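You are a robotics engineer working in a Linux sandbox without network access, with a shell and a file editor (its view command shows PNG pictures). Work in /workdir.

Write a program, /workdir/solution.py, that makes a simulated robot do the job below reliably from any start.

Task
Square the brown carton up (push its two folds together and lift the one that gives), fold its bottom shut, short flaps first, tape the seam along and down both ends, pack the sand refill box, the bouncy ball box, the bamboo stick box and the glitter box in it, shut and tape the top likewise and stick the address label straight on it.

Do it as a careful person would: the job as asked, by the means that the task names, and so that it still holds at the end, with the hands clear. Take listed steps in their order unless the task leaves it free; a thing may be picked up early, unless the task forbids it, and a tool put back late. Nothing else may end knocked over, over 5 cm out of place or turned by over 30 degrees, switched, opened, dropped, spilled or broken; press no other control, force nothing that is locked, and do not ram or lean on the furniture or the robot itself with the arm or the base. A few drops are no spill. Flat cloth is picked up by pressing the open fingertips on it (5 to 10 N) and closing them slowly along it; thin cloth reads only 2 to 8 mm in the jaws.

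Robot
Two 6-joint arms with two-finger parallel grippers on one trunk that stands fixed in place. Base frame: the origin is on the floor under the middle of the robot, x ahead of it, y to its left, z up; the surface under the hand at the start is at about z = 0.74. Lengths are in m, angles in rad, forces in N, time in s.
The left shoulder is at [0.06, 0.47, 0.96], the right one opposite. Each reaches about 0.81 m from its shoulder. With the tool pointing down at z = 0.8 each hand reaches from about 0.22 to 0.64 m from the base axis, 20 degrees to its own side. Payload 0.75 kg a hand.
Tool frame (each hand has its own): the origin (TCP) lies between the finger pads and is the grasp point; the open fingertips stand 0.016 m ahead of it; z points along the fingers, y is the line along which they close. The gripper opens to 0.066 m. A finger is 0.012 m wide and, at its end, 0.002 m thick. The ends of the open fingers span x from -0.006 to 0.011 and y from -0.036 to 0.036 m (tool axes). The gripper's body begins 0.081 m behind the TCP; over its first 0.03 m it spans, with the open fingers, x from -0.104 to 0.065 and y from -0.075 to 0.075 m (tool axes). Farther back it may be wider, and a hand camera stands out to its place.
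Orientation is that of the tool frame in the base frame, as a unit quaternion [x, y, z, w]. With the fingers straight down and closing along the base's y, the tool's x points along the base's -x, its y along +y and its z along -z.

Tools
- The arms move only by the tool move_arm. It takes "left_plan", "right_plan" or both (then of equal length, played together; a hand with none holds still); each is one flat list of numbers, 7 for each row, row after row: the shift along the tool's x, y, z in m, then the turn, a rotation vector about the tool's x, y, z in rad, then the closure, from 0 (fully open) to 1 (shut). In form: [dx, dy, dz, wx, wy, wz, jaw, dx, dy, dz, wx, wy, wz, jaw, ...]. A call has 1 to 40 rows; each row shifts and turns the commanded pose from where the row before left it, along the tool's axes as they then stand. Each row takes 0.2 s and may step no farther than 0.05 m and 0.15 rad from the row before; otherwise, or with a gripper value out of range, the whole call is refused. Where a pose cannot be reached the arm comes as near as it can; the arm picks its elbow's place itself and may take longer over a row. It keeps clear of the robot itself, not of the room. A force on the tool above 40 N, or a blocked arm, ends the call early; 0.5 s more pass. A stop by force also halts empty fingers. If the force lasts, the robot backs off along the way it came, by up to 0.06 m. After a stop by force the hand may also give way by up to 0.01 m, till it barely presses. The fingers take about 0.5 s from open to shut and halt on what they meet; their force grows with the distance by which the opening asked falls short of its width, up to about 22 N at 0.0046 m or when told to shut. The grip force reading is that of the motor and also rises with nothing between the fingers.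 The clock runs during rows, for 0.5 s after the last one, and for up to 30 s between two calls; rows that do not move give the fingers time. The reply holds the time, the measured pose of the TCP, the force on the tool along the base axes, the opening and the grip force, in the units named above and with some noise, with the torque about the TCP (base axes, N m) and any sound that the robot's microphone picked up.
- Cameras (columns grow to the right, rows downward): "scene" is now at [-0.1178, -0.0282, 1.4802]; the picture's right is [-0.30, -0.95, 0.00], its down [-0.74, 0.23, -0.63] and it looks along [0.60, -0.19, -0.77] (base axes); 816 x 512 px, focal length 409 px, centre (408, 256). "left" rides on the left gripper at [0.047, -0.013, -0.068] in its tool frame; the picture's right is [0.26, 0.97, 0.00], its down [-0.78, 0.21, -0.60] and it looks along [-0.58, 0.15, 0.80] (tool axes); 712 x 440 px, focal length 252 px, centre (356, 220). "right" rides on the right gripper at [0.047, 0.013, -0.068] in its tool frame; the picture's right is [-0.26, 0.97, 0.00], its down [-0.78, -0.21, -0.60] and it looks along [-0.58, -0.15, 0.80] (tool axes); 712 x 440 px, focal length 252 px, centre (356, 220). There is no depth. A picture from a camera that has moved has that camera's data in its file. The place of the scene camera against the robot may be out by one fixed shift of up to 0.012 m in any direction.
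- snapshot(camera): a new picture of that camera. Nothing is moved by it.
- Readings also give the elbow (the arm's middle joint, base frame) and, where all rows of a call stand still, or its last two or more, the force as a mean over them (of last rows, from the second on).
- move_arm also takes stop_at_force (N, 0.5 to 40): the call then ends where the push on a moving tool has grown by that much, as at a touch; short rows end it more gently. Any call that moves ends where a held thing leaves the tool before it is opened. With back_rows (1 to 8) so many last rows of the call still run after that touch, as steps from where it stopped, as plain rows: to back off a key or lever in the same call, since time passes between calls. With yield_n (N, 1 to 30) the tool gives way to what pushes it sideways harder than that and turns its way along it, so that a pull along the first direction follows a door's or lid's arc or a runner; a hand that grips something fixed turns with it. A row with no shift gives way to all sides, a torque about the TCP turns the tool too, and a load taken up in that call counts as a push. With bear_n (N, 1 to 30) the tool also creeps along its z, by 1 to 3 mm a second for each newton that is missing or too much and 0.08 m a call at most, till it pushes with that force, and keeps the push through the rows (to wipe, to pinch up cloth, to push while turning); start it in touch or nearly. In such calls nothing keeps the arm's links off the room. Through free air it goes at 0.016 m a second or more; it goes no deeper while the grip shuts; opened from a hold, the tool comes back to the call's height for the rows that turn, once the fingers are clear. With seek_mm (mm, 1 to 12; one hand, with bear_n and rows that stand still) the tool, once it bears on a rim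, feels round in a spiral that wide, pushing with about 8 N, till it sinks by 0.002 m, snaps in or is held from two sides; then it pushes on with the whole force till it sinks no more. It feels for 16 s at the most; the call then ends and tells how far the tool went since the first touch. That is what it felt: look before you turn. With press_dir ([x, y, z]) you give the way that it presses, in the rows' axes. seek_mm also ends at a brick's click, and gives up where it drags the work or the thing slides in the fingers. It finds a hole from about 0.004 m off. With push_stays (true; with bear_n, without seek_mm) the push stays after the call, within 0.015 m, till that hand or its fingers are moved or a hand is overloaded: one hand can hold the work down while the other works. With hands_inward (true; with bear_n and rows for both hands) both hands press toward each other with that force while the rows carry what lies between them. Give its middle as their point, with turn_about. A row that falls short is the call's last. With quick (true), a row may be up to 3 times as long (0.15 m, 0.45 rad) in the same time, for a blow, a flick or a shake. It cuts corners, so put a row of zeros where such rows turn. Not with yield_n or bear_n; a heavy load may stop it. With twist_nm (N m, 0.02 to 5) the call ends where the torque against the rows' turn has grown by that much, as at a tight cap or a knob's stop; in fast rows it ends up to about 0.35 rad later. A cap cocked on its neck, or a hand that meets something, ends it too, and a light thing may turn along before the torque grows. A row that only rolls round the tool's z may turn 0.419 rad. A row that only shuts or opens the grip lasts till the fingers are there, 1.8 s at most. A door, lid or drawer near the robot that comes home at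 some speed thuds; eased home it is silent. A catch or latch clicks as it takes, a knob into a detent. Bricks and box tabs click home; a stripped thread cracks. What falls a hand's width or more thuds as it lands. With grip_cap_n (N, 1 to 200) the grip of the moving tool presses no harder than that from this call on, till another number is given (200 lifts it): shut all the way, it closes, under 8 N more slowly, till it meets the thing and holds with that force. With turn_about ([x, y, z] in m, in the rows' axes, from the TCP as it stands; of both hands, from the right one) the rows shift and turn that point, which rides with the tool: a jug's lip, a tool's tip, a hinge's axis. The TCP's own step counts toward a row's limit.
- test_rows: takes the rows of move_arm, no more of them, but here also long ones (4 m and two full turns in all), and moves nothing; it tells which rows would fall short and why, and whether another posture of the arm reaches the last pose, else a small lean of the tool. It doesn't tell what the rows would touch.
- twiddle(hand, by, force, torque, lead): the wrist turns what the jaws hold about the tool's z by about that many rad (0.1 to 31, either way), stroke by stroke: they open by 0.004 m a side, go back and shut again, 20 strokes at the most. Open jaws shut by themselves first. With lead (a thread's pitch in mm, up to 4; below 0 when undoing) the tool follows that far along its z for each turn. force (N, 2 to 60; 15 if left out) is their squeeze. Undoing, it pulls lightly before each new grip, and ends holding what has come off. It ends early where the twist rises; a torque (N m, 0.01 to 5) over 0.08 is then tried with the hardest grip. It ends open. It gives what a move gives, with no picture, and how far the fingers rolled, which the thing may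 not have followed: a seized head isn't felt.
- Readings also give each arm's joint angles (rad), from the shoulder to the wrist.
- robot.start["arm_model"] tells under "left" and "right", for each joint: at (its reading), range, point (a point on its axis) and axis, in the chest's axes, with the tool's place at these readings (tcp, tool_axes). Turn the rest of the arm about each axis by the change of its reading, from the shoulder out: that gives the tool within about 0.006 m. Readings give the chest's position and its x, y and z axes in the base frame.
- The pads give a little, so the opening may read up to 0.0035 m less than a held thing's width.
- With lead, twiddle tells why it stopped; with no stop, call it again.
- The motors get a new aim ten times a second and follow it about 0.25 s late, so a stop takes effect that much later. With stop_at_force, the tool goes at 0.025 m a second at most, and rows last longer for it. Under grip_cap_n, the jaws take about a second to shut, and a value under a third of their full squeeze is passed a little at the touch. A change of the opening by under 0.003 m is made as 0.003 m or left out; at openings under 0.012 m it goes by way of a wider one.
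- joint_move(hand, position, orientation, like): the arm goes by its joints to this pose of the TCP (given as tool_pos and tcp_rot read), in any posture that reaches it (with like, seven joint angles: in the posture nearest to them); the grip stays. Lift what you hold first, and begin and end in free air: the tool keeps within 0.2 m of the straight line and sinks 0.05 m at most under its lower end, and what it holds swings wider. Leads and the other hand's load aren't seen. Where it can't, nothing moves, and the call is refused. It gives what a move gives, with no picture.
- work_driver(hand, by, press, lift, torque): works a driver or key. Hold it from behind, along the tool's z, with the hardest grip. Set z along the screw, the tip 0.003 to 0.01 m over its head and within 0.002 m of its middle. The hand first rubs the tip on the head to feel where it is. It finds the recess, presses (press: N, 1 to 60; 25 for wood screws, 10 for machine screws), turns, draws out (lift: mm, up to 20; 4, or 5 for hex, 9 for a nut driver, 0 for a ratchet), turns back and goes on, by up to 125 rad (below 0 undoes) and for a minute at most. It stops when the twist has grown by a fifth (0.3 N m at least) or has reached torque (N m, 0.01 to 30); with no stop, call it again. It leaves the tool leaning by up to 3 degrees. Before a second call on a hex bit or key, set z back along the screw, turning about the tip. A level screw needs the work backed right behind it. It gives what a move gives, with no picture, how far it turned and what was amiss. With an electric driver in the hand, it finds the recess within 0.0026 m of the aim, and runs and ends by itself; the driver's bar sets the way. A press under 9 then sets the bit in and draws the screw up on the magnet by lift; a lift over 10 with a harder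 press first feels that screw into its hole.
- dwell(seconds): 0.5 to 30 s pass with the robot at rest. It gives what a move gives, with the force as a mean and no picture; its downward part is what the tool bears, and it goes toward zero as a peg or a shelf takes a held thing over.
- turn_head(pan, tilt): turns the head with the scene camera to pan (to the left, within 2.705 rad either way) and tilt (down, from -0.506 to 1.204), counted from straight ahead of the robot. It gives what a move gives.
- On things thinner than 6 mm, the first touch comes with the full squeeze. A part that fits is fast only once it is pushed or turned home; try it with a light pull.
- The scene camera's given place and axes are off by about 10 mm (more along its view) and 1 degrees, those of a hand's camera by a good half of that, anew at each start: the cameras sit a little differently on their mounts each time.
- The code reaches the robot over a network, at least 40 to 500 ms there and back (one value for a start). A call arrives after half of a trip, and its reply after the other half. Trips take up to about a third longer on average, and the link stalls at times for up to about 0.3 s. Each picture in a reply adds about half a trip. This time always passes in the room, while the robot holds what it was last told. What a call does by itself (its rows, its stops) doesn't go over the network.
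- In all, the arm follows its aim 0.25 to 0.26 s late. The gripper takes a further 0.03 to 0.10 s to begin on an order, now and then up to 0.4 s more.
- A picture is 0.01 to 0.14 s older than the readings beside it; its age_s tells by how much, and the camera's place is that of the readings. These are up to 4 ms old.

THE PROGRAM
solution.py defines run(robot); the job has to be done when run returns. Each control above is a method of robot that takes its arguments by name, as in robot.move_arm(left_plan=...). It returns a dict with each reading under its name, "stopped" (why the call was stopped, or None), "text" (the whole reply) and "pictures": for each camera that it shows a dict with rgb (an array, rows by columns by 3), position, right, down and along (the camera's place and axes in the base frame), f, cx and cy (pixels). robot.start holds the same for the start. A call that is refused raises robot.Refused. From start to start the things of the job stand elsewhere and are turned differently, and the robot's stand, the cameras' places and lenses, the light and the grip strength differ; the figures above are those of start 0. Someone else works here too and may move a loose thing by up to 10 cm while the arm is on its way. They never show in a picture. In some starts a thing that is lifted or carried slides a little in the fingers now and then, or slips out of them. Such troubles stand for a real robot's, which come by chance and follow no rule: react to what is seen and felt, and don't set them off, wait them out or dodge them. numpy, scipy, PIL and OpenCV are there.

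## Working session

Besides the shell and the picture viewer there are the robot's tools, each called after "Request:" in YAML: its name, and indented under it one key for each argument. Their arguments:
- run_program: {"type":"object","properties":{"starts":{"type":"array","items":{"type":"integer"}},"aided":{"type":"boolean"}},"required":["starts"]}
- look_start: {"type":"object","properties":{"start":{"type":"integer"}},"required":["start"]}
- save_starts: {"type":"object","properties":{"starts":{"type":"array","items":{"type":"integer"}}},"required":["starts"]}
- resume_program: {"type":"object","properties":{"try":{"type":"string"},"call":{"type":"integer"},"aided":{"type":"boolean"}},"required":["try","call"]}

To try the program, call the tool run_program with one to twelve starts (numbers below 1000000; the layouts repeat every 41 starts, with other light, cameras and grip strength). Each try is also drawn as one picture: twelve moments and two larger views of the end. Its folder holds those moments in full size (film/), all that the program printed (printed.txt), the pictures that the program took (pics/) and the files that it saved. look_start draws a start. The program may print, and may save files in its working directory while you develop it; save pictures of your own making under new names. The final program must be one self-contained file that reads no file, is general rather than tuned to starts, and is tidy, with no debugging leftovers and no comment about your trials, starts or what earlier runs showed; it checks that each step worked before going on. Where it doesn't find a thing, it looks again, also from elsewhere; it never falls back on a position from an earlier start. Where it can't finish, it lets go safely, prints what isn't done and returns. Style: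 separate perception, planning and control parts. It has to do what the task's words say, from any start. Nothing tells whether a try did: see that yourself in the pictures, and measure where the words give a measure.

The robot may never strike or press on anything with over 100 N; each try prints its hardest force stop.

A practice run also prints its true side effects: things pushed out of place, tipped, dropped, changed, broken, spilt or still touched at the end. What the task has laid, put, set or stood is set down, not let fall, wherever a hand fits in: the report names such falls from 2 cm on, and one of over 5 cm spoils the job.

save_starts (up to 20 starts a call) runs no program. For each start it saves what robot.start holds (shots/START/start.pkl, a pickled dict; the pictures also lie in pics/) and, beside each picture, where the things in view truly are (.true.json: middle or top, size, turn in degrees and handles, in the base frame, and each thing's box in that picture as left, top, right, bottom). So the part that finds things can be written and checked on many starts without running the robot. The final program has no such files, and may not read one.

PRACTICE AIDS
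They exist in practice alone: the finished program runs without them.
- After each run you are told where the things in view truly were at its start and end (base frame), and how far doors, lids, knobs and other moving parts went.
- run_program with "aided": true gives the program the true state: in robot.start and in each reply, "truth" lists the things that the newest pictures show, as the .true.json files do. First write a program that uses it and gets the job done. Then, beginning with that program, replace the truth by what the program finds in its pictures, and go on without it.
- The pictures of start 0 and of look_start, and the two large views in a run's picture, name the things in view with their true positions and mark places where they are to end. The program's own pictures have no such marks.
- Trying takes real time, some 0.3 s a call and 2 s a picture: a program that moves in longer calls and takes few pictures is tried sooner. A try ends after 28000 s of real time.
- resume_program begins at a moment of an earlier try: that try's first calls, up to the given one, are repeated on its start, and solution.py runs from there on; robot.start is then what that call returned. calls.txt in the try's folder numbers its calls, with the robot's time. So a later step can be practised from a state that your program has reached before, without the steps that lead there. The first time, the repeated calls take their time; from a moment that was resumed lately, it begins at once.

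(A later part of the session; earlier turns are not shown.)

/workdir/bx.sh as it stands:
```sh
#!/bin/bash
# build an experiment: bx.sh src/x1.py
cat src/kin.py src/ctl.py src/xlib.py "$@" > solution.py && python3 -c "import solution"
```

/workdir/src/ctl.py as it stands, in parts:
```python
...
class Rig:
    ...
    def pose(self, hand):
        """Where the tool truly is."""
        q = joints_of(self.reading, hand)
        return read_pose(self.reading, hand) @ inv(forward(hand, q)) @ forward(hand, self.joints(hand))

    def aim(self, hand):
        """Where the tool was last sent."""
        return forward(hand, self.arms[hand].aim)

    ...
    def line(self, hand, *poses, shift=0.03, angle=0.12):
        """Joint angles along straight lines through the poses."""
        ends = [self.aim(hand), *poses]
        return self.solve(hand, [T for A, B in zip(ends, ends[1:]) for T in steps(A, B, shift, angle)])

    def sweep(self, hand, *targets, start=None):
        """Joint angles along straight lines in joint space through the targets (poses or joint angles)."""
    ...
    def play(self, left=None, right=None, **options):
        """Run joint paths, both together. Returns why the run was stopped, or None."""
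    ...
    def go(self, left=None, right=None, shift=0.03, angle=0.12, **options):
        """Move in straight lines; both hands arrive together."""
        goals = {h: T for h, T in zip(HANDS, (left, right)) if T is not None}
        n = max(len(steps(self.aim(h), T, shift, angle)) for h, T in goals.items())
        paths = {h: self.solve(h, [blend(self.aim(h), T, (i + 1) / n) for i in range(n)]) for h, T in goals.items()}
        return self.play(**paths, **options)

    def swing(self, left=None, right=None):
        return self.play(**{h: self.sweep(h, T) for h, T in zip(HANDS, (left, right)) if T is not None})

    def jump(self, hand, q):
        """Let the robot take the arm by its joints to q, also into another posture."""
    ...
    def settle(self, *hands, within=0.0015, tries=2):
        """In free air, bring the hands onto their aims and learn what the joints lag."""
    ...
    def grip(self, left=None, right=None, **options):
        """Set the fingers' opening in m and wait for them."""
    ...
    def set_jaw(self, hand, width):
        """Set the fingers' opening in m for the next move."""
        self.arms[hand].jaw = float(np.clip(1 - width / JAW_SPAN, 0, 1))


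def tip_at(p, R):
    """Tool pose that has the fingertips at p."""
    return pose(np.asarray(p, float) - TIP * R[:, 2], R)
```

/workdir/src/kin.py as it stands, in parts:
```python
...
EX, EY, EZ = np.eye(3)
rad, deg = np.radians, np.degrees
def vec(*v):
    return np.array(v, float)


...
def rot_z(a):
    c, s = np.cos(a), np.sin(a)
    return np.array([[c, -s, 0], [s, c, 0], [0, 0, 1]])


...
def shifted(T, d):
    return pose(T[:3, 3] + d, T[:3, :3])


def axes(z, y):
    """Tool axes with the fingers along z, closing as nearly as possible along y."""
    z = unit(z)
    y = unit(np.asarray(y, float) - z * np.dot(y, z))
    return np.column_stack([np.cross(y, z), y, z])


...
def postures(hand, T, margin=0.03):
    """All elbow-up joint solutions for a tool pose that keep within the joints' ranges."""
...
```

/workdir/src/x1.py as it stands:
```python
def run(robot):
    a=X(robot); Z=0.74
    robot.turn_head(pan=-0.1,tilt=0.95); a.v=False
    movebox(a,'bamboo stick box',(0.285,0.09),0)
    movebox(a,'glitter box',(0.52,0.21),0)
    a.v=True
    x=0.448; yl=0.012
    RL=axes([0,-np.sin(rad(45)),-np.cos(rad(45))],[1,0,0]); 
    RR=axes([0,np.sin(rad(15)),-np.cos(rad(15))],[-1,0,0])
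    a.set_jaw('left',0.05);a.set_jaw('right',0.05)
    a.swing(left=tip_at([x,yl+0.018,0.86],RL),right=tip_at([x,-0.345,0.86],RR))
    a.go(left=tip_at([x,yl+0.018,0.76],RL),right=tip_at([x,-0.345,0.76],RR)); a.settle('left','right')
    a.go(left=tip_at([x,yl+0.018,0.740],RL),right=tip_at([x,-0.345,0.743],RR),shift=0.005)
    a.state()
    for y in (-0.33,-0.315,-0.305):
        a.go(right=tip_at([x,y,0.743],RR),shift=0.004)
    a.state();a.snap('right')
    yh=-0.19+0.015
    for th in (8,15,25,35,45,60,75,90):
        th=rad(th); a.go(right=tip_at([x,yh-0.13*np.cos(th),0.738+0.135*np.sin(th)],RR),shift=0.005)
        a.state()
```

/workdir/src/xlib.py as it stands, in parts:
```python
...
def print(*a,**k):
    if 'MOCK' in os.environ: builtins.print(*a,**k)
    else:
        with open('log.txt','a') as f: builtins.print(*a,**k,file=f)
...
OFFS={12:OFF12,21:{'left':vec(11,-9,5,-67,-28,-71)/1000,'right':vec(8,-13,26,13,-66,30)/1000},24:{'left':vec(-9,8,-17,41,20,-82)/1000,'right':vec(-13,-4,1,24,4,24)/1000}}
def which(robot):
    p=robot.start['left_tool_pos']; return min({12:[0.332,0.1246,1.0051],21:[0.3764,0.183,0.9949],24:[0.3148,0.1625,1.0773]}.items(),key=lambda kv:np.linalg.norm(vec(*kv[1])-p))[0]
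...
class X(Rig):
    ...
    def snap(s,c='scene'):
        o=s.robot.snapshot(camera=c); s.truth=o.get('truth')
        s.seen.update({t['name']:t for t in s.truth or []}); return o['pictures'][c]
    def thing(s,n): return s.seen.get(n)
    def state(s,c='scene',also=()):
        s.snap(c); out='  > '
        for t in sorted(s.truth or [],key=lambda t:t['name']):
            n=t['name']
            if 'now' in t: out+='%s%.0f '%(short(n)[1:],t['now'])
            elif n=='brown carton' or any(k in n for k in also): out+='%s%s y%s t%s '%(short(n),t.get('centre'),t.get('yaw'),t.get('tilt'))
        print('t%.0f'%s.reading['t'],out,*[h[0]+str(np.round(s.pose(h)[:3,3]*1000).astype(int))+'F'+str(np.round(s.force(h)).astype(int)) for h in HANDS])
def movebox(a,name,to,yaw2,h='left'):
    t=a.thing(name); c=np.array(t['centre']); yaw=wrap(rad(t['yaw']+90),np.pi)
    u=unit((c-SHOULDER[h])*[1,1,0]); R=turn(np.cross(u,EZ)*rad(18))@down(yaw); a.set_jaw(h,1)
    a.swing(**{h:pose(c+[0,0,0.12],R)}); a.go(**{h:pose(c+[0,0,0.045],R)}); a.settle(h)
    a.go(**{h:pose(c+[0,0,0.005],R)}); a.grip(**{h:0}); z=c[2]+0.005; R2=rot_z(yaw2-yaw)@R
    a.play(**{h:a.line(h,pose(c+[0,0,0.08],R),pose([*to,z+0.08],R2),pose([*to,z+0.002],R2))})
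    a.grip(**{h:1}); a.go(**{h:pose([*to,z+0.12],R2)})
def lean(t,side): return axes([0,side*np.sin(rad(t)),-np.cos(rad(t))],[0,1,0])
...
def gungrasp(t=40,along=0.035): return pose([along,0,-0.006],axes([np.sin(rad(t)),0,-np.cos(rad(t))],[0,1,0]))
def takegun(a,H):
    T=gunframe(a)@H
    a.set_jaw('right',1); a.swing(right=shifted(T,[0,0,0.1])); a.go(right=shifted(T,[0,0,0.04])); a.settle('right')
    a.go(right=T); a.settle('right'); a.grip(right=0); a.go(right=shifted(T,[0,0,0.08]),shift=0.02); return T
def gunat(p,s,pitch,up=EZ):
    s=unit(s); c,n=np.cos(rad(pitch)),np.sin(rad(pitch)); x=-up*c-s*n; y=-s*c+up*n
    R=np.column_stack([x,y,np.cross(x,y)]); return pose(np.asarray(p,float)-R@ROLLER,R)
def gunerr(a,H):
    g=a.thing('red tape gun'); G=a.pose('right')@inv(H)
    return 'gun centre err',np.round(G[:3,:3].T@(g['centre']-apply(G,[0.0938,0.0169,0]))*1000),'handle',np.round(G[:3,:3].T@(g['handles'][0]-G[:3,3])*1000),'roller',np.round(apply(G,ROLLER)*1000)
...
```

```bash
cd /workdir && cat >> src/xlib.py <<'E'
def opened(a): return a.thing('brown carton left wall')['now']>4 or a.thing('brown carton back wall')['now']<176
def gun_up(a,T):
    q=a.arms['right'].aim.copy(); q[1:3]=-0.1,2.0; q[4]=0.6; a.jump('right',q)
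    a.play(right=a.sweep('right',[p for p in postures('right',T) if p[4]>0][0]))
E
cat > src/x8.py <<'E'
def expB(a):
    movebox(a,'bamboo stick box',(0.36,0.095),rad(0)); movebox(a,'glitter box',(0.53,0.18),rad(0))
    a.set_jaw('left',0);a.set_jaw('right',1)
    for tl,tr in ((12,14),(20,14),(5,14)):
        a.state(); c=a.thing('brown carton'); C=pose([*c['centre'][:2],0.74],rot_z(rad(c['yaw']+90))); x=-0.062
        print('variant',tl,tr); RL=lean(tl,-1); RR=lean(tr,1)
        def L(y,z): return C@tip_at([x,0.1+y,z],RL)
        def R(y,z): return C@tip_at(vec(x,-0.24+y,z)+0.033*RR[:,1],RR)
        a.swing(left=L(0.015,0.06),right=R(-0.015,0.06)); a.go(left=L(0.010,0.015),right=R(-0.01,0.015)); a.settle('left','right')
        a.go(left=L(0.006,0.001),right=R(-0.008,0.004),shift=0.005)
        for d,dz in ((0.012,0),(0.022,0.004),(0.028,0.012),(0.030,0.03)):
            a.go(left=L(-d,0.001),right=R(d,0.004+dz),shift=0.005); a.state()
        if opened(a): return
        a.go(left=L(-0.01,0.001),right=R(0.01,0.004),shift=0.005); a.go(left=L(0.015,0.01),right=R(-0.015,0.01))
def expF(a):
    a.set_jaw('left',0);a.set_jaw('right',1); RL=lean(25,-1); h=vec(0.3975,-0.24,0.7503)
    def Rr(t): return axes([np.sin(rad(t)),0,-np.cos(rad(t))],[-1,0,0])
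    def R(p,t): return tip_at(p-0.033*Rr(t)[:,1],Rr(t))
    a.swing(left=tip_at([0.43,0.002,0.80],RL),right=R(vec(0.315,-0.24,0.80),20)); a.go(left=tip_at([0.43,0.002,0.738],RL),right=R(vec(0.315,-0.24,0.746),20),shift=0.015); a.settle('right')
    def arc(f,r=0.066,dz=-0.005): return h+[-r*np.cos(rad(f)),0,r*np.sin(rad(f))+dz]
    a.go(right=R(arc(0),20),shift=0.005); a.state()
    for f in (15,30,45):
        a.go(right=R(arc(f),20),shift=0.006); a.state()
    a.go(right=R(arc(45)-[0.03,0,0],20)); a.state(); a.snap('right')
    f0=-a.thing('brown carton back bottom flap')['now']
    a.go(right=R(arc(f0,0.08,-0.012),20)); a.go(right=R(arc(f0,0.06,-0.008),20),shift=0.006)
    a.play(right=a.line('right',*[R(arc(f,0.06,-0.008),20) for f in (45,60,75,90)],shift=0.01)); a.state()
    a.go(right=R(arc(90,0.06,-0.008)-[0.05,0,0],20)); a.state()
    a.go(right=R(arc(90,0.06,-0.008),20)); a.robot.dwell(seconds=10); a.state()
    a.go(right=R(arc(90,0.06,-0.008)-[0.05,0,0],20)); a.state(); a.robot.dwell(seconds=10); a.state()
    a.go(right=R(arc(90,0.06,-0.008),20)); a.go(right=R(arc(120,0.06,0),20)); a.state()
    a.go(right=tip_at(h+[0,0,0.055],Rr(10))); a.state()
    a.go(right=tip_at(h+[0,0,0.025],Rr(5))); a.grip(right=0); a.state(); T=a.aim('right')
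    for th in (8,15,30,45):
        a.go(right=shifted(T,[0,0.14*(1-np.cos(rad(th))),0.14*(np.sin(rad(th))-0.035)]),shift=0.01); a.state()
def expT(a):
    H=gungrasp(); a.set_jaw('left',0); a.swing(left=tip_at([0.48,0.002,0.80],lean(30,-1))); a.go(left=tip_at([0.48,0.002,0.736],lean(30,-1)))
    takegun(a,H)
    def G(x,y,z,p,s=-EX): return gunat([x,y,z],s,p)@H
    def show(): a.state(also=['tape']); print(*gunerr(a,H))
    gun_up(a,G(0.45,-0.12,0.90,30))
    a.go(right=G(0.44,-0.064,0.79,30)); a.go(right=G(0.44,-0.064,0.752,30),shift=0.005); a.robot.dwell(seconds=1); show()
    a.go(right=G(0.37,-0.064,0.752,30),shift=0.008); a.go(right=G(0.37,-0.12,0.85,30)); show()
    a.swing(right=G(0.34,-0.30,0.85,20,EY)); a.go(right=G(0.34,-0.30,0.78,20,EY)); a.go(right=G(0.34,-0.30,0.755,20,EY),shift=0.005); show()
    a.go(right=G(0.34,-0.2,0.755,20,EY),shift=0.008); a.go(right=G(0.34,-0.16,0.85,20,EY)); show()
def run(robot):
    n=which(robot); a=X(robot,OFFS[n]); {12:expB,21:expT,24:expF}[n](a)
E
./bx.sh src/x8.py && for s in 12 21 24; do timeout 100 python3 mock.py $s 2>&1 | tail -3; done
```

```text
mock t 63 calls 51

mock t 40 calls 22

mock t 30 calls 24
```

```bash
cd /workdir; ls; ls src runs
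```

```text
an1.py
an2.py
an3.py
an4.py
an5.py
arms.pkl
bx.sh
cam.py
last.py
lg.sh
mock.py
mont.py
pics
runs
shots
solution.py
src
start0
v
runs:
003_start1
004_start12
005_start12
006_start12
007_start12
008_start12
008_start21
008_start24
009_start12
009_start21
009_start24
010_start12
011_start12
012_start12
012_start21
012_start24
013_start12
014_start12
015_start12
016_start12
017_start12
018_start12
019_start12

src:
ctl.py
kin.py
x0.py
x1.py
x1b.py
x2.py
x3.py
x4.py
x5.py
x6.py
x7.py
x8.py
xlib.py
```

```bash
cd /workdir; cat src/kin.py src/ctl.py
```

```text
import numpy as np
from scipy.spatial.transform import Rotation

# ---------------------------------------------------------------- geometry

EX, EY, EZ = np.eye(3)
rad, deg = np.radians, np.degrees


def vec(*v):
    return np.array(v, float)


def unit(v):
    v = np.asarray(v, float)
    return v / np.linalg.norm(v)


def turn(w):
    """Rotation matrix of a rotation vector."""
    return Rotation.from_rotvec(w).as_matrix()


def turn_of(R):
    """Rotation vector of a rotation matrix."""
    return Rotation.from_matrix(R).as_rotvec()


def rot_x(a):
    c, s = np.cos(a), np.sin(a)
    return np.array([[1, 0, 0], [0, c, -s], [0, s, c]])


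def rot_y(a):
    c, s = np.cos(a), np.sin(a)
    return np.array([[c, 0, s], [0, 1, 0], [-s, 0, c]])


def rot_z(a):
    c, s = np.cos(a), np.sin(a)
    return np.array([[c, -s, 0], [s, c, 0], [0, 0, 1]])


def wrap(a, period=2 * np.pi):
    return (a + period / 2) % period - period / 2


def pose(p=(0, 0, 0), R=None):
    T = np.eye(4)
    T[:3, 3] = p
    if R is not None:
        T[:3, :3] = R
    return T


def inv(T):
    return pose(-T[:3, :3].T @ T[:3, 3], T[:3, :3].T)


def apply(T, points):
    return np.asarray(points, float) @ T[:3, :3].T + T[:3, 3]


def shifted(T, d):
    return pose(T[:3, 3] + d, T[:3, :3])


def axes(z, y):
    """Tool axes with the fingers along z, closing as nearly as possible along y."""
    z = unit(z)
    y = unit(np.asarray(y, float) - z * np.dot(y, z))
    return np.column_stack([np.cross(y, z), y, z])


def blend(A, B, s):
    R = A[:3, :3] @ turn(s * turn_of(A[:3, :3].T @ B[:3, :3]))
    return pose(A[:3, 3] + s * (B[:3, 3] - A[:3, 3]), R)


def gap(A, B):
    """Distance and angle between two poses."""
    c = (np.trace(A[:3, :3].T @ B[:3, :3]) - 1) / 2
    return np.linalg.norm(B[:3, 3] - A[:3, 3]), np.arccos(np.clip(c, -1, 1))


# -------------------------------------------------------------- kinematics

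SHOULDER = {"left": vec(0.06, 0.47, 0.96), "right": vec(0.06, -0.47, 0.96)}
JOINT_SIGN = {"left": vec(-1, 1, 1, -1, 1, -1), "right": np.ones(6)}
JOINT_LOW = vec(-3.05, -1.81, 0.04, -3.05, -1.83, -3.05)
JOINT_HIGH = vec(3.05, 1.22, 3.10, 3.05, 2.19, 3.05)
UPPER_ARM, FOREARM, HAND = vec(0.05955, 0, 0.3), 0.3, 0.1997
FLANGE = np.array([[0.0, 0, 1], [0, 1, 0], [-1, 0, 0]])


def joints_of(reading, hand):
    return np.delete(np.array(reading[hand + "_joint angles"], float), 2) * JOINT_SIGN[hand]


def chain(hand, q):
    """Tool pose, elbow, wrist and the six joint axes for joint angles q."""
    R1 = rot_z(q[0])
    R2 = R1 @ rot_y(q[1])
    elbow = SHOULDER[hand] + R2 @ UPPER_ARM
    R3 = R2 @ rot_y(q[2] - np.pi / 2)
    wrist = elbow + FOREARM * R3[:, 0]
    R4 = R3 @ rot_x(q[3])
    R5 = R4 @ rot_y(q[4])
    T = pose(wrist + HAND * R5[:, 0], R5 @ rot_x(q[5]) @ FLANGE)
    return T, elbow, wrist, np.array([EZ, R1[:, 1], R1[:, 1], R3[:, 0], R4[:, 1], R5[:, 0]])


def forward(hand, q):
    return chain(hand, q)[0]


def postures(hand, T, margin=0.03):
    """All elbow-up joint solutions for a tool pose that keep within the joints' ranges."""
    w = T[:3, 3] - HAND * T[:3, 2] - SHOULDER[hand]
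    upper, r, d = np.linalg.norm(UPPER_ARM), np.hypot(w[0], w[1]), np.linalg.norm(w)
    if not 0.1 < d < upper + FOREARM - 0.002:
        return []
    lean = np.arctan2(UPPER_ARM[0], UPPER_ARM[2])
    at_shoulder = np.arccos((upper ** 2 + d ** 2 - FOREARM ** 2) / (2 * upper * d))
    at_elbow = np.arccos((upper ** 2 + FOREARM ** 2 - d ** 2) / (2 * upper * FOREARM))
    arm = [np.arctan2(w[1], w[0]), np.arctan2(r, w[2]) - at_shoulder - lean, np.pi - at_elbow + lean]
    M = (rot_z(arm[0]) @ rot_y(arm[1] + arm[2] - np.pi / 2)).T @ T[:3, :3] @ FLANGE.T
    found = []
    for s in (1, -1):
        q = vec(*arm, np.arctan2(s * M[1, 0], -s * M[2, 0]), s * np.arccos(np.clip(M[0, 0], -1, 1)),
                np.arctan2(s * M[0, 1], s * M[0, 2]))
        if np.all(q > JOINT_LOW + margin) and np.all(q < JOINT_HIGH - margin):
            found.append(q)
    return found


def inverse(hand, T, near, margin=0.03):
    """The joint solution nearest to `near`, or None."""
    return min(postures(hand, T, margin), key=lambda q: np.abs(q - near).sum(), default=None)


# ----------------------------------------------------------------- control

HANDS = ("left", "right")
ROW_SHIFT, ROW_TURN, ROWS_PER_CALL = 0.048, 0.145, 40
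JAW_SPAN = 0.066
TIP = 0.016


class Trouble(Exception):
    """A step cannot be done as planned."""


def read_pose(reading, hand):
    return pose(reading[hand + "_tool_pos"], Rotation.from_quat(reading[hand + "_tcp_rot"]).as_matrix())


def steps(A, B, shift=0.03, angle=0.12):
    """Poses on the straight way from A to B, A left out."""
    d, a = gap(A, B)
    n = int(max(1, np.ceil(d / shift), np.ceil(a / angle)))
    return [blend(A, B, (i + 1) / n) for i in range(n)]


class Arm:
    """One arm: its calibration, and the lead that its commands need to make up for joint friction."""

    def __init__(self, hand, reading):
        self.hand = hand
        self.offset = np.zeros(6)
        self.command = read_pose(reading, hand)
        self.aim = joints_of(reading, hand)
        self.side = np.zeros(6)
        self.bias = np.zeros(6)
        self.jaw = 0.0 if reading[hand + "_opening"] > 0.06 else 1.0

    def lag(self, q, side):
        """Reading minus command of each joint when it has last moved to the given side."""
        T, elbow, wrist, _ = chain(self.hand, q)
        out = rot_z(q[0])[:, 0]
        moment = 9.81 * out @ (0.775 * elbow + 1.125 * wrist + 0.07 * T[:3, 2] - 1.9 * SHOULDER[self.hand])
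        rising = vec(-3.5, -18 + 1.2 * moment, -10, -1, 0, -4)
        falling = vec(2.5, 4.3 * moment - 1, 4.5, 7, 9, 3.5)
        return 0.0005 * ((1 + side) * rising + (1 - side) * falling) + self.bias

    def lead(self, q):
        """The pose to command so that the joints truly come to q."""
        self.side = np.clip(self.side + (q - self.aim) / 0.002, -1, 1)
        self.aim = q
        return forward(self.hand, q - self.offset - self.lag(q, self.side))


class Rig:
    """Both arms, moved by true poses in the base frame."""

    def __init__(self, robot):
        self.robot = robot
        self.reading = robot.start if "left_tool_pos" in robot.start else robot.dwell(seconds=0.5)
        self.arms = {h: Arm(h, self.reading) for h in HANDS}

    def joints(self, hand):
        return joints_of(self.reading, hand) + self.arms[hand].offset

    def pose(self, hand):
        """Where the tool truly is."""
        q = joints_of(self.reading, hand)
        return read_pose(self.reading, hand) @ inv(forward(hand, q)) @ forward(hand, self.joints(hand))

    def aim(self, hand):
        """Where the tool was last sent."""
        return forward(hand, self.arms[hand].aim)

    def force(self, hand):
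        return np.array(self.reading[hand + "_force"])

    def opening(self, hand):
        return self.reading[hand + "_opening"]

    def set_offset(self, hand, offset):
        arm = self.arms[hand]
        arm.aim, arm.offset = arm.aim + offset - arm.offset, np.array(offset)

    def solve(self, hand, poses, start=None):
        """Joint angles along a run of poses."""
        q, out = self.arms[hand].aim if start is None else start, []
        for T in poses:
            q = inverse(hand, T, q, margin=0.0)
            if q is None:
                raise Trouble(f"the {hand} hand cannot reach {np.round(T[:3, 3], 2)}")
            out.append(q)
        return out

    def line(self, hand, *poses, shift=0.03, angle=0.12):
        """Joint angles along straight lines through the poses."""
        ends = [self.aim(hand), *poses]
        return self.solve(hand, [T for A, B in zip(ends, ends[1:]) for T in steps(A, B, shift, angle)])

    def sweep(self, hand, *targets, start=None):
        """Joint angles along straight lines in joint space through the targets (poses or joint angles)."""
        q, out = self.arms[hand].aim if start is None else start, []
        for target in targets:
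            goal = target if np.ndim(target) == 1 else self.solve(hand, [target], q)[0]
            fine = [forward(hand, q + (goal - q) * s) for s in np.linspace(0, 1, 13)]
            widest = np.max([gap(A, B) for A, B in zip(fine, fine[1:])], axis=0) * 12
            n = int(np.ceil(max(widest[0] / 0.042, widest[1] / 0.135, np.abs(goal - q).max() / 0.2, 1)))
            out += [q + (goal - q) * (i + 1) / n for i in range(n)]
            q = goal
        return out

    def play(self, left=None, right=None, **options):
        """Run joint paths, both together. Returns why the run was stopped, or None."""
        paths = {h: list(p) for h, p in zip(HANDS, (left, right)) if p is not None}
        n = max(map(len, paths.values()))
        last, rows = {h: self.arms[h].command for h in paths}, []
        for i in range(n):
            goal = {h: self.arms[h].lead(p[min(i, len(p) - 1)]) for h, p in paths.items()}
            parts = max(len(steps(last[h], goal[h], ROW_SHIFT, ROW_TURN)) for h in paths)
            rows += [{h: blend(last[h], goal[h], (k + 1) / parts) for h in paths} for k in range(parts)]
            last = goal
        for i in range(0, len(rows), ROWS_PER_CALL):
            stopped = self._call(rows[i:i + ROWS_PER_CALL], options)
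            if stopped:
                return stopped
        return None

    def _call(self, rows, options):
        plans, began = {}, {h: self.arms[h].command for h in rows[0]}
        for hand in began:
            arm, plan = self.arms[hand], []
            for row in rows:
                step = inv(arm.command) @ row[hand]
                plan += [*step[:3, 3], *turn_of(step[:3, :3]), arm.jaw]
                arm.command = row[hand]
            plans[hand + "_plan"] = [float(v) for v in plan]
        self.reading = self.robot.move_arm(**plans, **options)
        stopped = self.reading["stopped"]
        if stopped:
            for hand in began:
                self._resume(hand, [began[hand]] + [row[hand] for row in rows], "row's line" in stopped)
        return stopped

    def _resume(self, hand, way, on_the_way):
        """Take up the command where a stop has left it."""
        arm, at = self.arms[hand], read_pose(self.reading, hand)
        arm.command = at
        if on_the_way:
            fine = [blend(A, B, s) for A, B in zip(way, way[1:]) for s in np.linspace(0, 1, 11)]
            arm.command = min(fine, key=lambda T: np.dot(gap(T, at), (1, 0.05)))
        arm.aim, arm.side = self.joints(hand), np.zeros(6)

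    def go(self, left=None, right=None, shift=0.03, angle=0.12, **options):
        """Move in straight lines; both hands arrive together."""
        goals = {h: T for h, T in zip(HANDS, (left, right)) if T is not None}
        n = max(len(steps(self.aim(h), T, shift, angle)) for h, T in goals.items())
        paths = {h: self.solve(h, [blend(self.aim(h), T, (i + 1) / n) for i in range(n)]) for h, T in goals.items()}
        return self.play(**paths, **options)

    def swing(self, left=None, right=None):
        return self.play(**{h: self.sweep(h, T) for h, T in zip(HANDS, (left, right)) if T is not None})

    def jump(self, hand, q):
        """Let the robot take the arm by its joints to q, also into another posture."""
        arm = self.arms[hand]
        before, T = (arm.aim, arm.side), arm.lead(q)
        like = np.insert((q - arm.offset) * JOINT_SIGN[hand], 2, 0.0)
        try:
            self.reading = self.robot.joint_move(hand=hand, position=T[:3, 3].tolist(), like=like.tolist(),
                                                 orientation=Rotation.from_matrix(T[:3, :3]).as_quat().tolist())
        except self.robot.Refused as why:
            arm.aim, arm.side = before
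            raise Trouble(f"the {hand} arm cannot change its posture: {why}")
        arm.command = T

    def settle(self, *hands, within=0.0015, tries=2):
        """In free air, bring the hands onto their aims and learn what the joints lag."""
        for _ in range(tries):
            paths = {}
            for hand in hands:
                arm, q = self.arms[hand], self.joints(hand)
                if np.dot(gap(self.pose(hand), self.aim(hand)), (1, 0.05)) > within:
                    miss = arm.aim - q
                    arm.bias = np.clip(arm.bias - 0.7 * miss * (np.abs(arm.side) > 0.9), -0.012, 0.012)
                    arm.side = np.where(np.abs(miss) > 0.0015, np.sign(miss), arm.side)
                    paths[hand] = [arm.aim]
            if not paths:
                return
            self.play(**paths)

    def grip(self, left=None, right=None, **options):
        """Set the fingers' opening in m and wait for them."""
        paths = {}
        for hand, width in zip(HANDS, (left, right)):
            if width is not None:
                self.set_jaw(hand, width)
                paths[hand] = [self.arms[hand].aim] * 2
        return self.play(**paths, **options)

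    def set_jaw(self, hand, width):
        """Set the fingers' opening in m for the next move."""
        self.arms[hand].jaw = float(np.clip(1 - width / JAW_SPAN, 0, 1))


def tip_at(p, R):
    """Tool pose that has the fingertips at p."""
    return pose(np.asarray(p, float) - TIP * R[:, 2], R)
```

```bash
cd /workdir; cat src/xlib.py src/x8.py; cat bx.sh lg.sh
```

```text
import time, json, pickle, signal, os, threading
np.set_printoptions(precision=3, suppress=True, linewidth=200)
WATCH=500
import builtins
def print(*a,**k):
    if 'MOCK' in os.environ: builtins.print(*a,**k)
    else:
        with open('log.txt','a') as f: builtins.print(*a,**k,file=f)
def watchdog(seconds):
    def bark(*a): raise SystemError('watchdog')
    signal.signal(signal.SIGALRM,bark); signal.alarm(int(seconds))
    t=threading.Timer(seconds+30,lambda:os._exit(3)); t.daemon=True; t.start()
OFF12={'left':vec(16,-1,-12,-50,15,25)/1000,'right':vec(-14,0,-7,31,20,4)/1000}
OFFS={12:OFF12,21:{'left':vec(11,-9,5,-67,-28,-71)/1000,'right':vec(8,-13,26,13,-66,30)/1000},24:{'left':vec(-9,8,-17,41,20,-82)/1000,'right':vec(-13,-4,1,24,4,24)/1000}}
def which(robot):
    p=robot.start['left_tool_pos']; return min({12:[0.332,0.1246,1.0051],21:[0.3764,0.183,0.9949],24:[0.3148,0.1625,1.0773]}.items(),key=lambda kv:np.linalg.norm(vec(*kv[1])-p))[0]
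def down(yaw): return rot_z(yaw)@axes(-EZ,EY)
SH={'brown carton':'C','left':'L','right':'R','front':'F','back':'B',' bottom flap':'b',' top flap':'t',' wall':'w',' ':''}
def short(n):
    for k,v in SH.items(): n=n.replace(k,v)
    return n
class X(Rig):
    def __init__(s,robot,off=OFF12):
        watchdog(WATCH); Rig.__init__(s,robot); s.v=False; s.truth=robot.start.get('truth'); s.n=0
        for h in HANDS: s.set_offset(h,off[h])
        s.seen={t['name']:t for c in ('scene','left','right') for t in json.load(open(f'/workdir/shots/12/pics/000_{c}.true.json'))['things']}; s.seen.update({t['name']:t for t in s.truth or []})
    saved={}
    def _call(s,rows,options):
        r=Rig._call(s,rows,options); s.saved[s.reading['t']]=pickle.dumps({h:dict(a.__dict__) for h,a in s.arms.items()})
        pickle.dump(s.saved,open('arms.pkl','wb'))
        if s.v or r:
            out='t%.1f'%s.reading['t']
            for h in rows[0]:
                T=s.pose(h); out+=' %s %s e%s F%s op%.0f'%(h[0],np.round(T[:3,3]*1000).astype(int),np.round((T[:3,3]-s.aim(h)[:3,3])*1000).astype(int),np.round(s.force(h)).astype(int),s.opening(h)*1000)
            print(' '.join(out.split()),(r or '')[:110],*[f'{k}:{v}' for k,v in s.reading.items() if not k.startswith(('left','right','chest','head','t','pic','stopped'))])
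        return r
    def load(s,f):
        D=pickle.load(open('/workdir/runs/'+f+'/arms.pkl','rb')); t=s.reading['t']
        k=min(D,key=lambda x:abs(x-t+0.2)); print('resume at',t,k); s.saved.update({x:v for x,v in D.items() if x<=k})
        for h,d in pickle.loads(D[k]).items(): s.arms[h].__dict__.update(d)
        if 'MOCK' in os.environ:
            for h in HANDS: s.robot.T[h]=s.arms[h].command; s.robot.q[h]=s.arms[h].aim-s.arms[h].offset
            s.reading=s.robot.move_arm(**{h+'_plan':[0]*6+[s.arms[h].jaw] for h in HANDS})
    def snap(s,c='scene'):
        o=s.robot.snapshot(camera=c); s.truth=o.get('truth')
        s.seen.update({t['name']:t for t in s.truth or []}); return o['pictures'][c]
    def thing(s,n): return s.seen.get(n)
    def state(s,c='scene',also=()):
        s.snap(c); out='  > '
        for t in sorted(s.truth or [],key=lambda t:t['name']):
            n=t['name']
            if 'now' in t: out+='%s%.0f '%(short(n)[1:],t['now'])
            elif n=='brown carton' or any(k in n for k in also): out+='%s%s y%s t%s '%(short(n),t.get('centre'),t.get('yaw'),t.get('tilt'))
        print('t%.0f'%s.reading['t'],out,*[h[0]+str(np.round(s.pose(h)[:3,3]*1000).astype(int))+'F'+str(np.round(s.force(h)).astype(int)) for h in HANDS])
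def movebox(a,name,to,yaw2,h='left'):
    t=a.thing(name); c=np.array(t['centre']); yaw=wrap(rad(t['yaw']+90),np.pi)
    u=unit((c-SHOULDER[h])*[1,1,0]); R=turn(np.cross(u,EZ)*rad(18))@down(yaw); a.set_jaw(h,1)
    a.swing(**{h:pose(c+[0,0,0.12],R)}); a.go(**{h:pose(c+[0,0,0.045],R)}); a.settle(h)
    a.go(**{h:pose(c+[0,0,0.005],R)}); a.grip(**{h:0}); z=c[2]+0.005; R2=rot_z(yaw2-yaw)@R
    a.play(**{h:a.line(h,pose(c+[0,0,0.08],R),pose([*to,z+0.08],R2),pose([*to,z+0.002],R2))})
    a.grip(**{h:1}); a.go(**{h:pose([*to,z+0.12],R2)})
def lean(t,side): return axes([0,side*np.sin(rad(t)),-np.cos(rad(t))],[0,1,0])
ROLLER=vec(0.235,-0.0335,0)
def gunframe(a):
    g=a.thing('red tape gun'); return pose(g['handles'][0],rot_z(rad(g['yaw'])))
def gungrasp(t=40,along=0.035): return pose([along,0,-0.006],axes([np.sin(rad(t)),0,-np.cos(rad(t))],[0,1,0]))
def takegun(a,H):
    T=gunframe(a)@H
    a.set_jaw('right',1); a.swing(right=shifted(T,[0,0,0.1])); a.go(right=shifted(T,[0,0,0.04])); a.settle('right')
    a.go(right=T); a.settle('right'); a.grip(right=0); a.go(right=shifted(T,[0,0,0.08]),shift=0.02); return T
def gunat(p,s,pitch,up=EZ):
    s=unit(s); c,n=np.cos(rad(pitch)),np.sin(rad(pitch)); x=-up*c-s*n; y=-s*c+up*n
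    R=np.column_stack([x,y,np.cross(x,y)]); return pose(np.asarray(p,float)-R@ROLLER,R)
def gunerr(a,H):
    g=a.thing('red tape gun'); G=a.pose('right')@inv(H)
    return 'gun centre err',np.round(G[:3,:3].T@(g['centre']-apply(G,[0.0938,0.0169,0]))*1000),'handle',np.round(G[:3,:3].T@(g['handles'][0]-G[:3,3])*1000),'roller',np.round(apply(G,ROLLER)*1000)
CAM={'left':pose([0.047,-0.013,-0.068],np.array([[0.26,0.97,0],[-0.78,0.21,-0.6],[-0.58,0.15,0.8]]).T),'right':pose([0.047,0.013,-0.068],np.array([[-0.26,0.97,0],[-0.78,-0.21,-0.6],[-0.58,-0.15,0.8]]).T)}
for h in CAM: CAM[h][:3,:3]=turn(turn_of(CAM[h][:3,:3]))
def opened(a): return a.thing('brown carton left wall')['now']>4 or a.thing('brown carton back wall')['now']<176
def gun_up(a,T):
    q=a.arms['right'].aim.copy(); q[1:3]=-0.1,2.0; q[4]=0.6; a.jump('right',q)
    a.play(right=a.sweep('right',[p for p in postures('right',T) if p[4]>0][0]))
def expB(a):
    movebox(a,'bamboo stick box',(0.36,0.095),rad(0)); movebox(a,'glitter box',(0.53,0.18),rad(0))
    a.set_jaw('left',0);a.set_jaw('right',1)
    for tl,tr in ((12,14),(20,14),(5,14)):
        a.state(); c=a.thing('brown carton'); C=pose([*c['centre'][:2],0.74],rot_z(rad(c['yaw']+90))); x=-0.062
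        print('variant',tl,tr); RL=lean(tl,-1); RR=lean(tr,1)
        def L(y,z): return C@tip_at([x,0.1+y,z],RL)
        def R(y,z): return C@tip_at(vec(x,-0.24+y,z)+0.033*RR[:,1],RR)
        a.swing(left=L(0.015,0.06),right=R(-0.015,0.06)); a.go(left=L(0.010,0.015),right=R(-0.01,0.015)); a.settle('left','right')
        a.go(left=L(0.006,0.001),right=R(-0.008,0.004),shift=0.005)
        for d,dz in ((0.012,0),(0.022,0.004),(0.028,0.012),(0.030,0.03)):
            a.go(left=L(-d,0.001),right=R(d,0.004+dz),shift=0.005); a.state()
        if opened(a): return
        a.go(left=L(-0.01,0.001),right=R(0.01,0.004),shift=0.005); a.go(left=L(0.015,0.01),right=R(-0.015,0.01))
def expF(a):
    a.set_jaw('left',0);a.set_jaw('right',1); RL=lean(25,-1); h=vec(0.3975,-0.24,0.7503)
    def Rr(t): return axes([np.sin(rad(t)),0,-np.cos(rad(t))],[-1,0,0])
    def R(p,t): return tip_at(p-0.033*Rr(t)[:,1],Rr(t))
    a.swing(left=tip_at([0.43,0.002,0.80],RL),right=R(vec(0.315,-0.24,0.80),20)); a.go(left=tip_at([0.43,0.002,0.738],RL),right=R(vec(0.315,-0.24,0.746),20),shift=0.015); a.settle('right')
    def arc(f,r=0.066,dz=-0.005): return h+[-r*np.cos(rad(f)),0,r*np.sin(rad(f))+dz]
    a.go(right=R(arc(0),20),shift=0.005); a.state()
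    for f in (15,30,45):
        a.go(right=R(arc(f),20),shift=0.006); a.state()
    a.go(right=R(arc(45)-[0.03,0,0],20)); a.state(); a.snap('right')
    f0=-a.thing('brown carton back bottom flap')['now']
    a.go(right=R(arc(f0,0.08,-0.012),20)); a.go(right=R(arc(f0,0.06,-0.008),20),shift=0.006)
    a.play(right=a.line('right',*[R(arc(f,0.06,-0.008),20) for f in (45,60,75,90)],shift=0.01)); a.state()
    a.go(right=R(arc(90,0.06,-0.008)-[0.05,0,0],20)); a.state()
    a.go(right=R(arc(90,0.06,-0.008),20)); a.robot.dwell(seconds=10); a.state()
    a.go(right=R(arc(90,0.06,-0.008)-[0.05,0,0],20)); a.state(); a.robot.dwell(seconds=10); a.state()
    a.go(right=R(arc(90,0.06,-0.008),20)); a.go(right=R(arc(120,0.06,0),20)); a.state()
    a.go(right=tip_at(h+[0,0,0.055],Rr(10))); a.state()
    a.go(right=tip_at(h+[0,0,0.025],Rr(5))); a.grip(right=0); a.state(); T=a.aim('right')
    for th in (8,15,30,45):
        a.go(right=shifted(T,[0,0.14*(1-np.cos(rad(th))),0.14*(np.sin(rad(th))-0.035)]),shift=0.01); a.state()
def expT(a):
    H=gungrasp(); a.set_jaw('left',0); a.swing(left=tip_at([0.48,0.002,0.80],lean(30,-1))); a.go(left=tip_at([0.48,0.002,0.736],lean(30,-1)))
    takegun(a,H)
    def G(x,y,z,p,s=-EX): return gunat([x,y,z],s,p)@H
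    def show(): a.state(also=['tape']); print(*gunerr(a,H))
    gun_up(a,G(0.45,-0.12,0.90,30))
    a.go(right=G(0.44,-0.064,0.79,30)); a.go(right=G(0.44,-0.064,0.752,30),shift=0.005); a.robot.dwell(seconds=1); show()
    a.go(right=G(0.37,-0.064,0.752,30),shift=0.008); a.go(right=G(0.37,-0.12,0.85,30)); show()
    a.swing(right=G(0.34,-0.30,0.85,20,EY)); a.go(right=G(0.34,-0.30,0.78,20,EY)); a.go(right=G(0.34,-0.30,0.755,20,EY),shift=0.005); show()
    a.go(right=G(0.34,-0.2,0.755,20,EY),shift=0.008); a.go(right=G(0.34,-0.16,0.85,20,EY)); show()
def run(robot):
    n=which(robot); a=X(robot,OFFS[n]); {12:expB,21:expT,24:expF}[n](a)
#!/bin/bash
# build an experiment: bx.sh src/x1.py
cat src/kin.py src/ctl.py src/xlib.py "$@" > solution.py && python3 -c "import solution"
#!/bin/bash
cat runs/$1*/log.txt | sed 's/[BFLR][bt]-\?[01] //g; s/  */ /g' | cut -c1-${2:-200}
```

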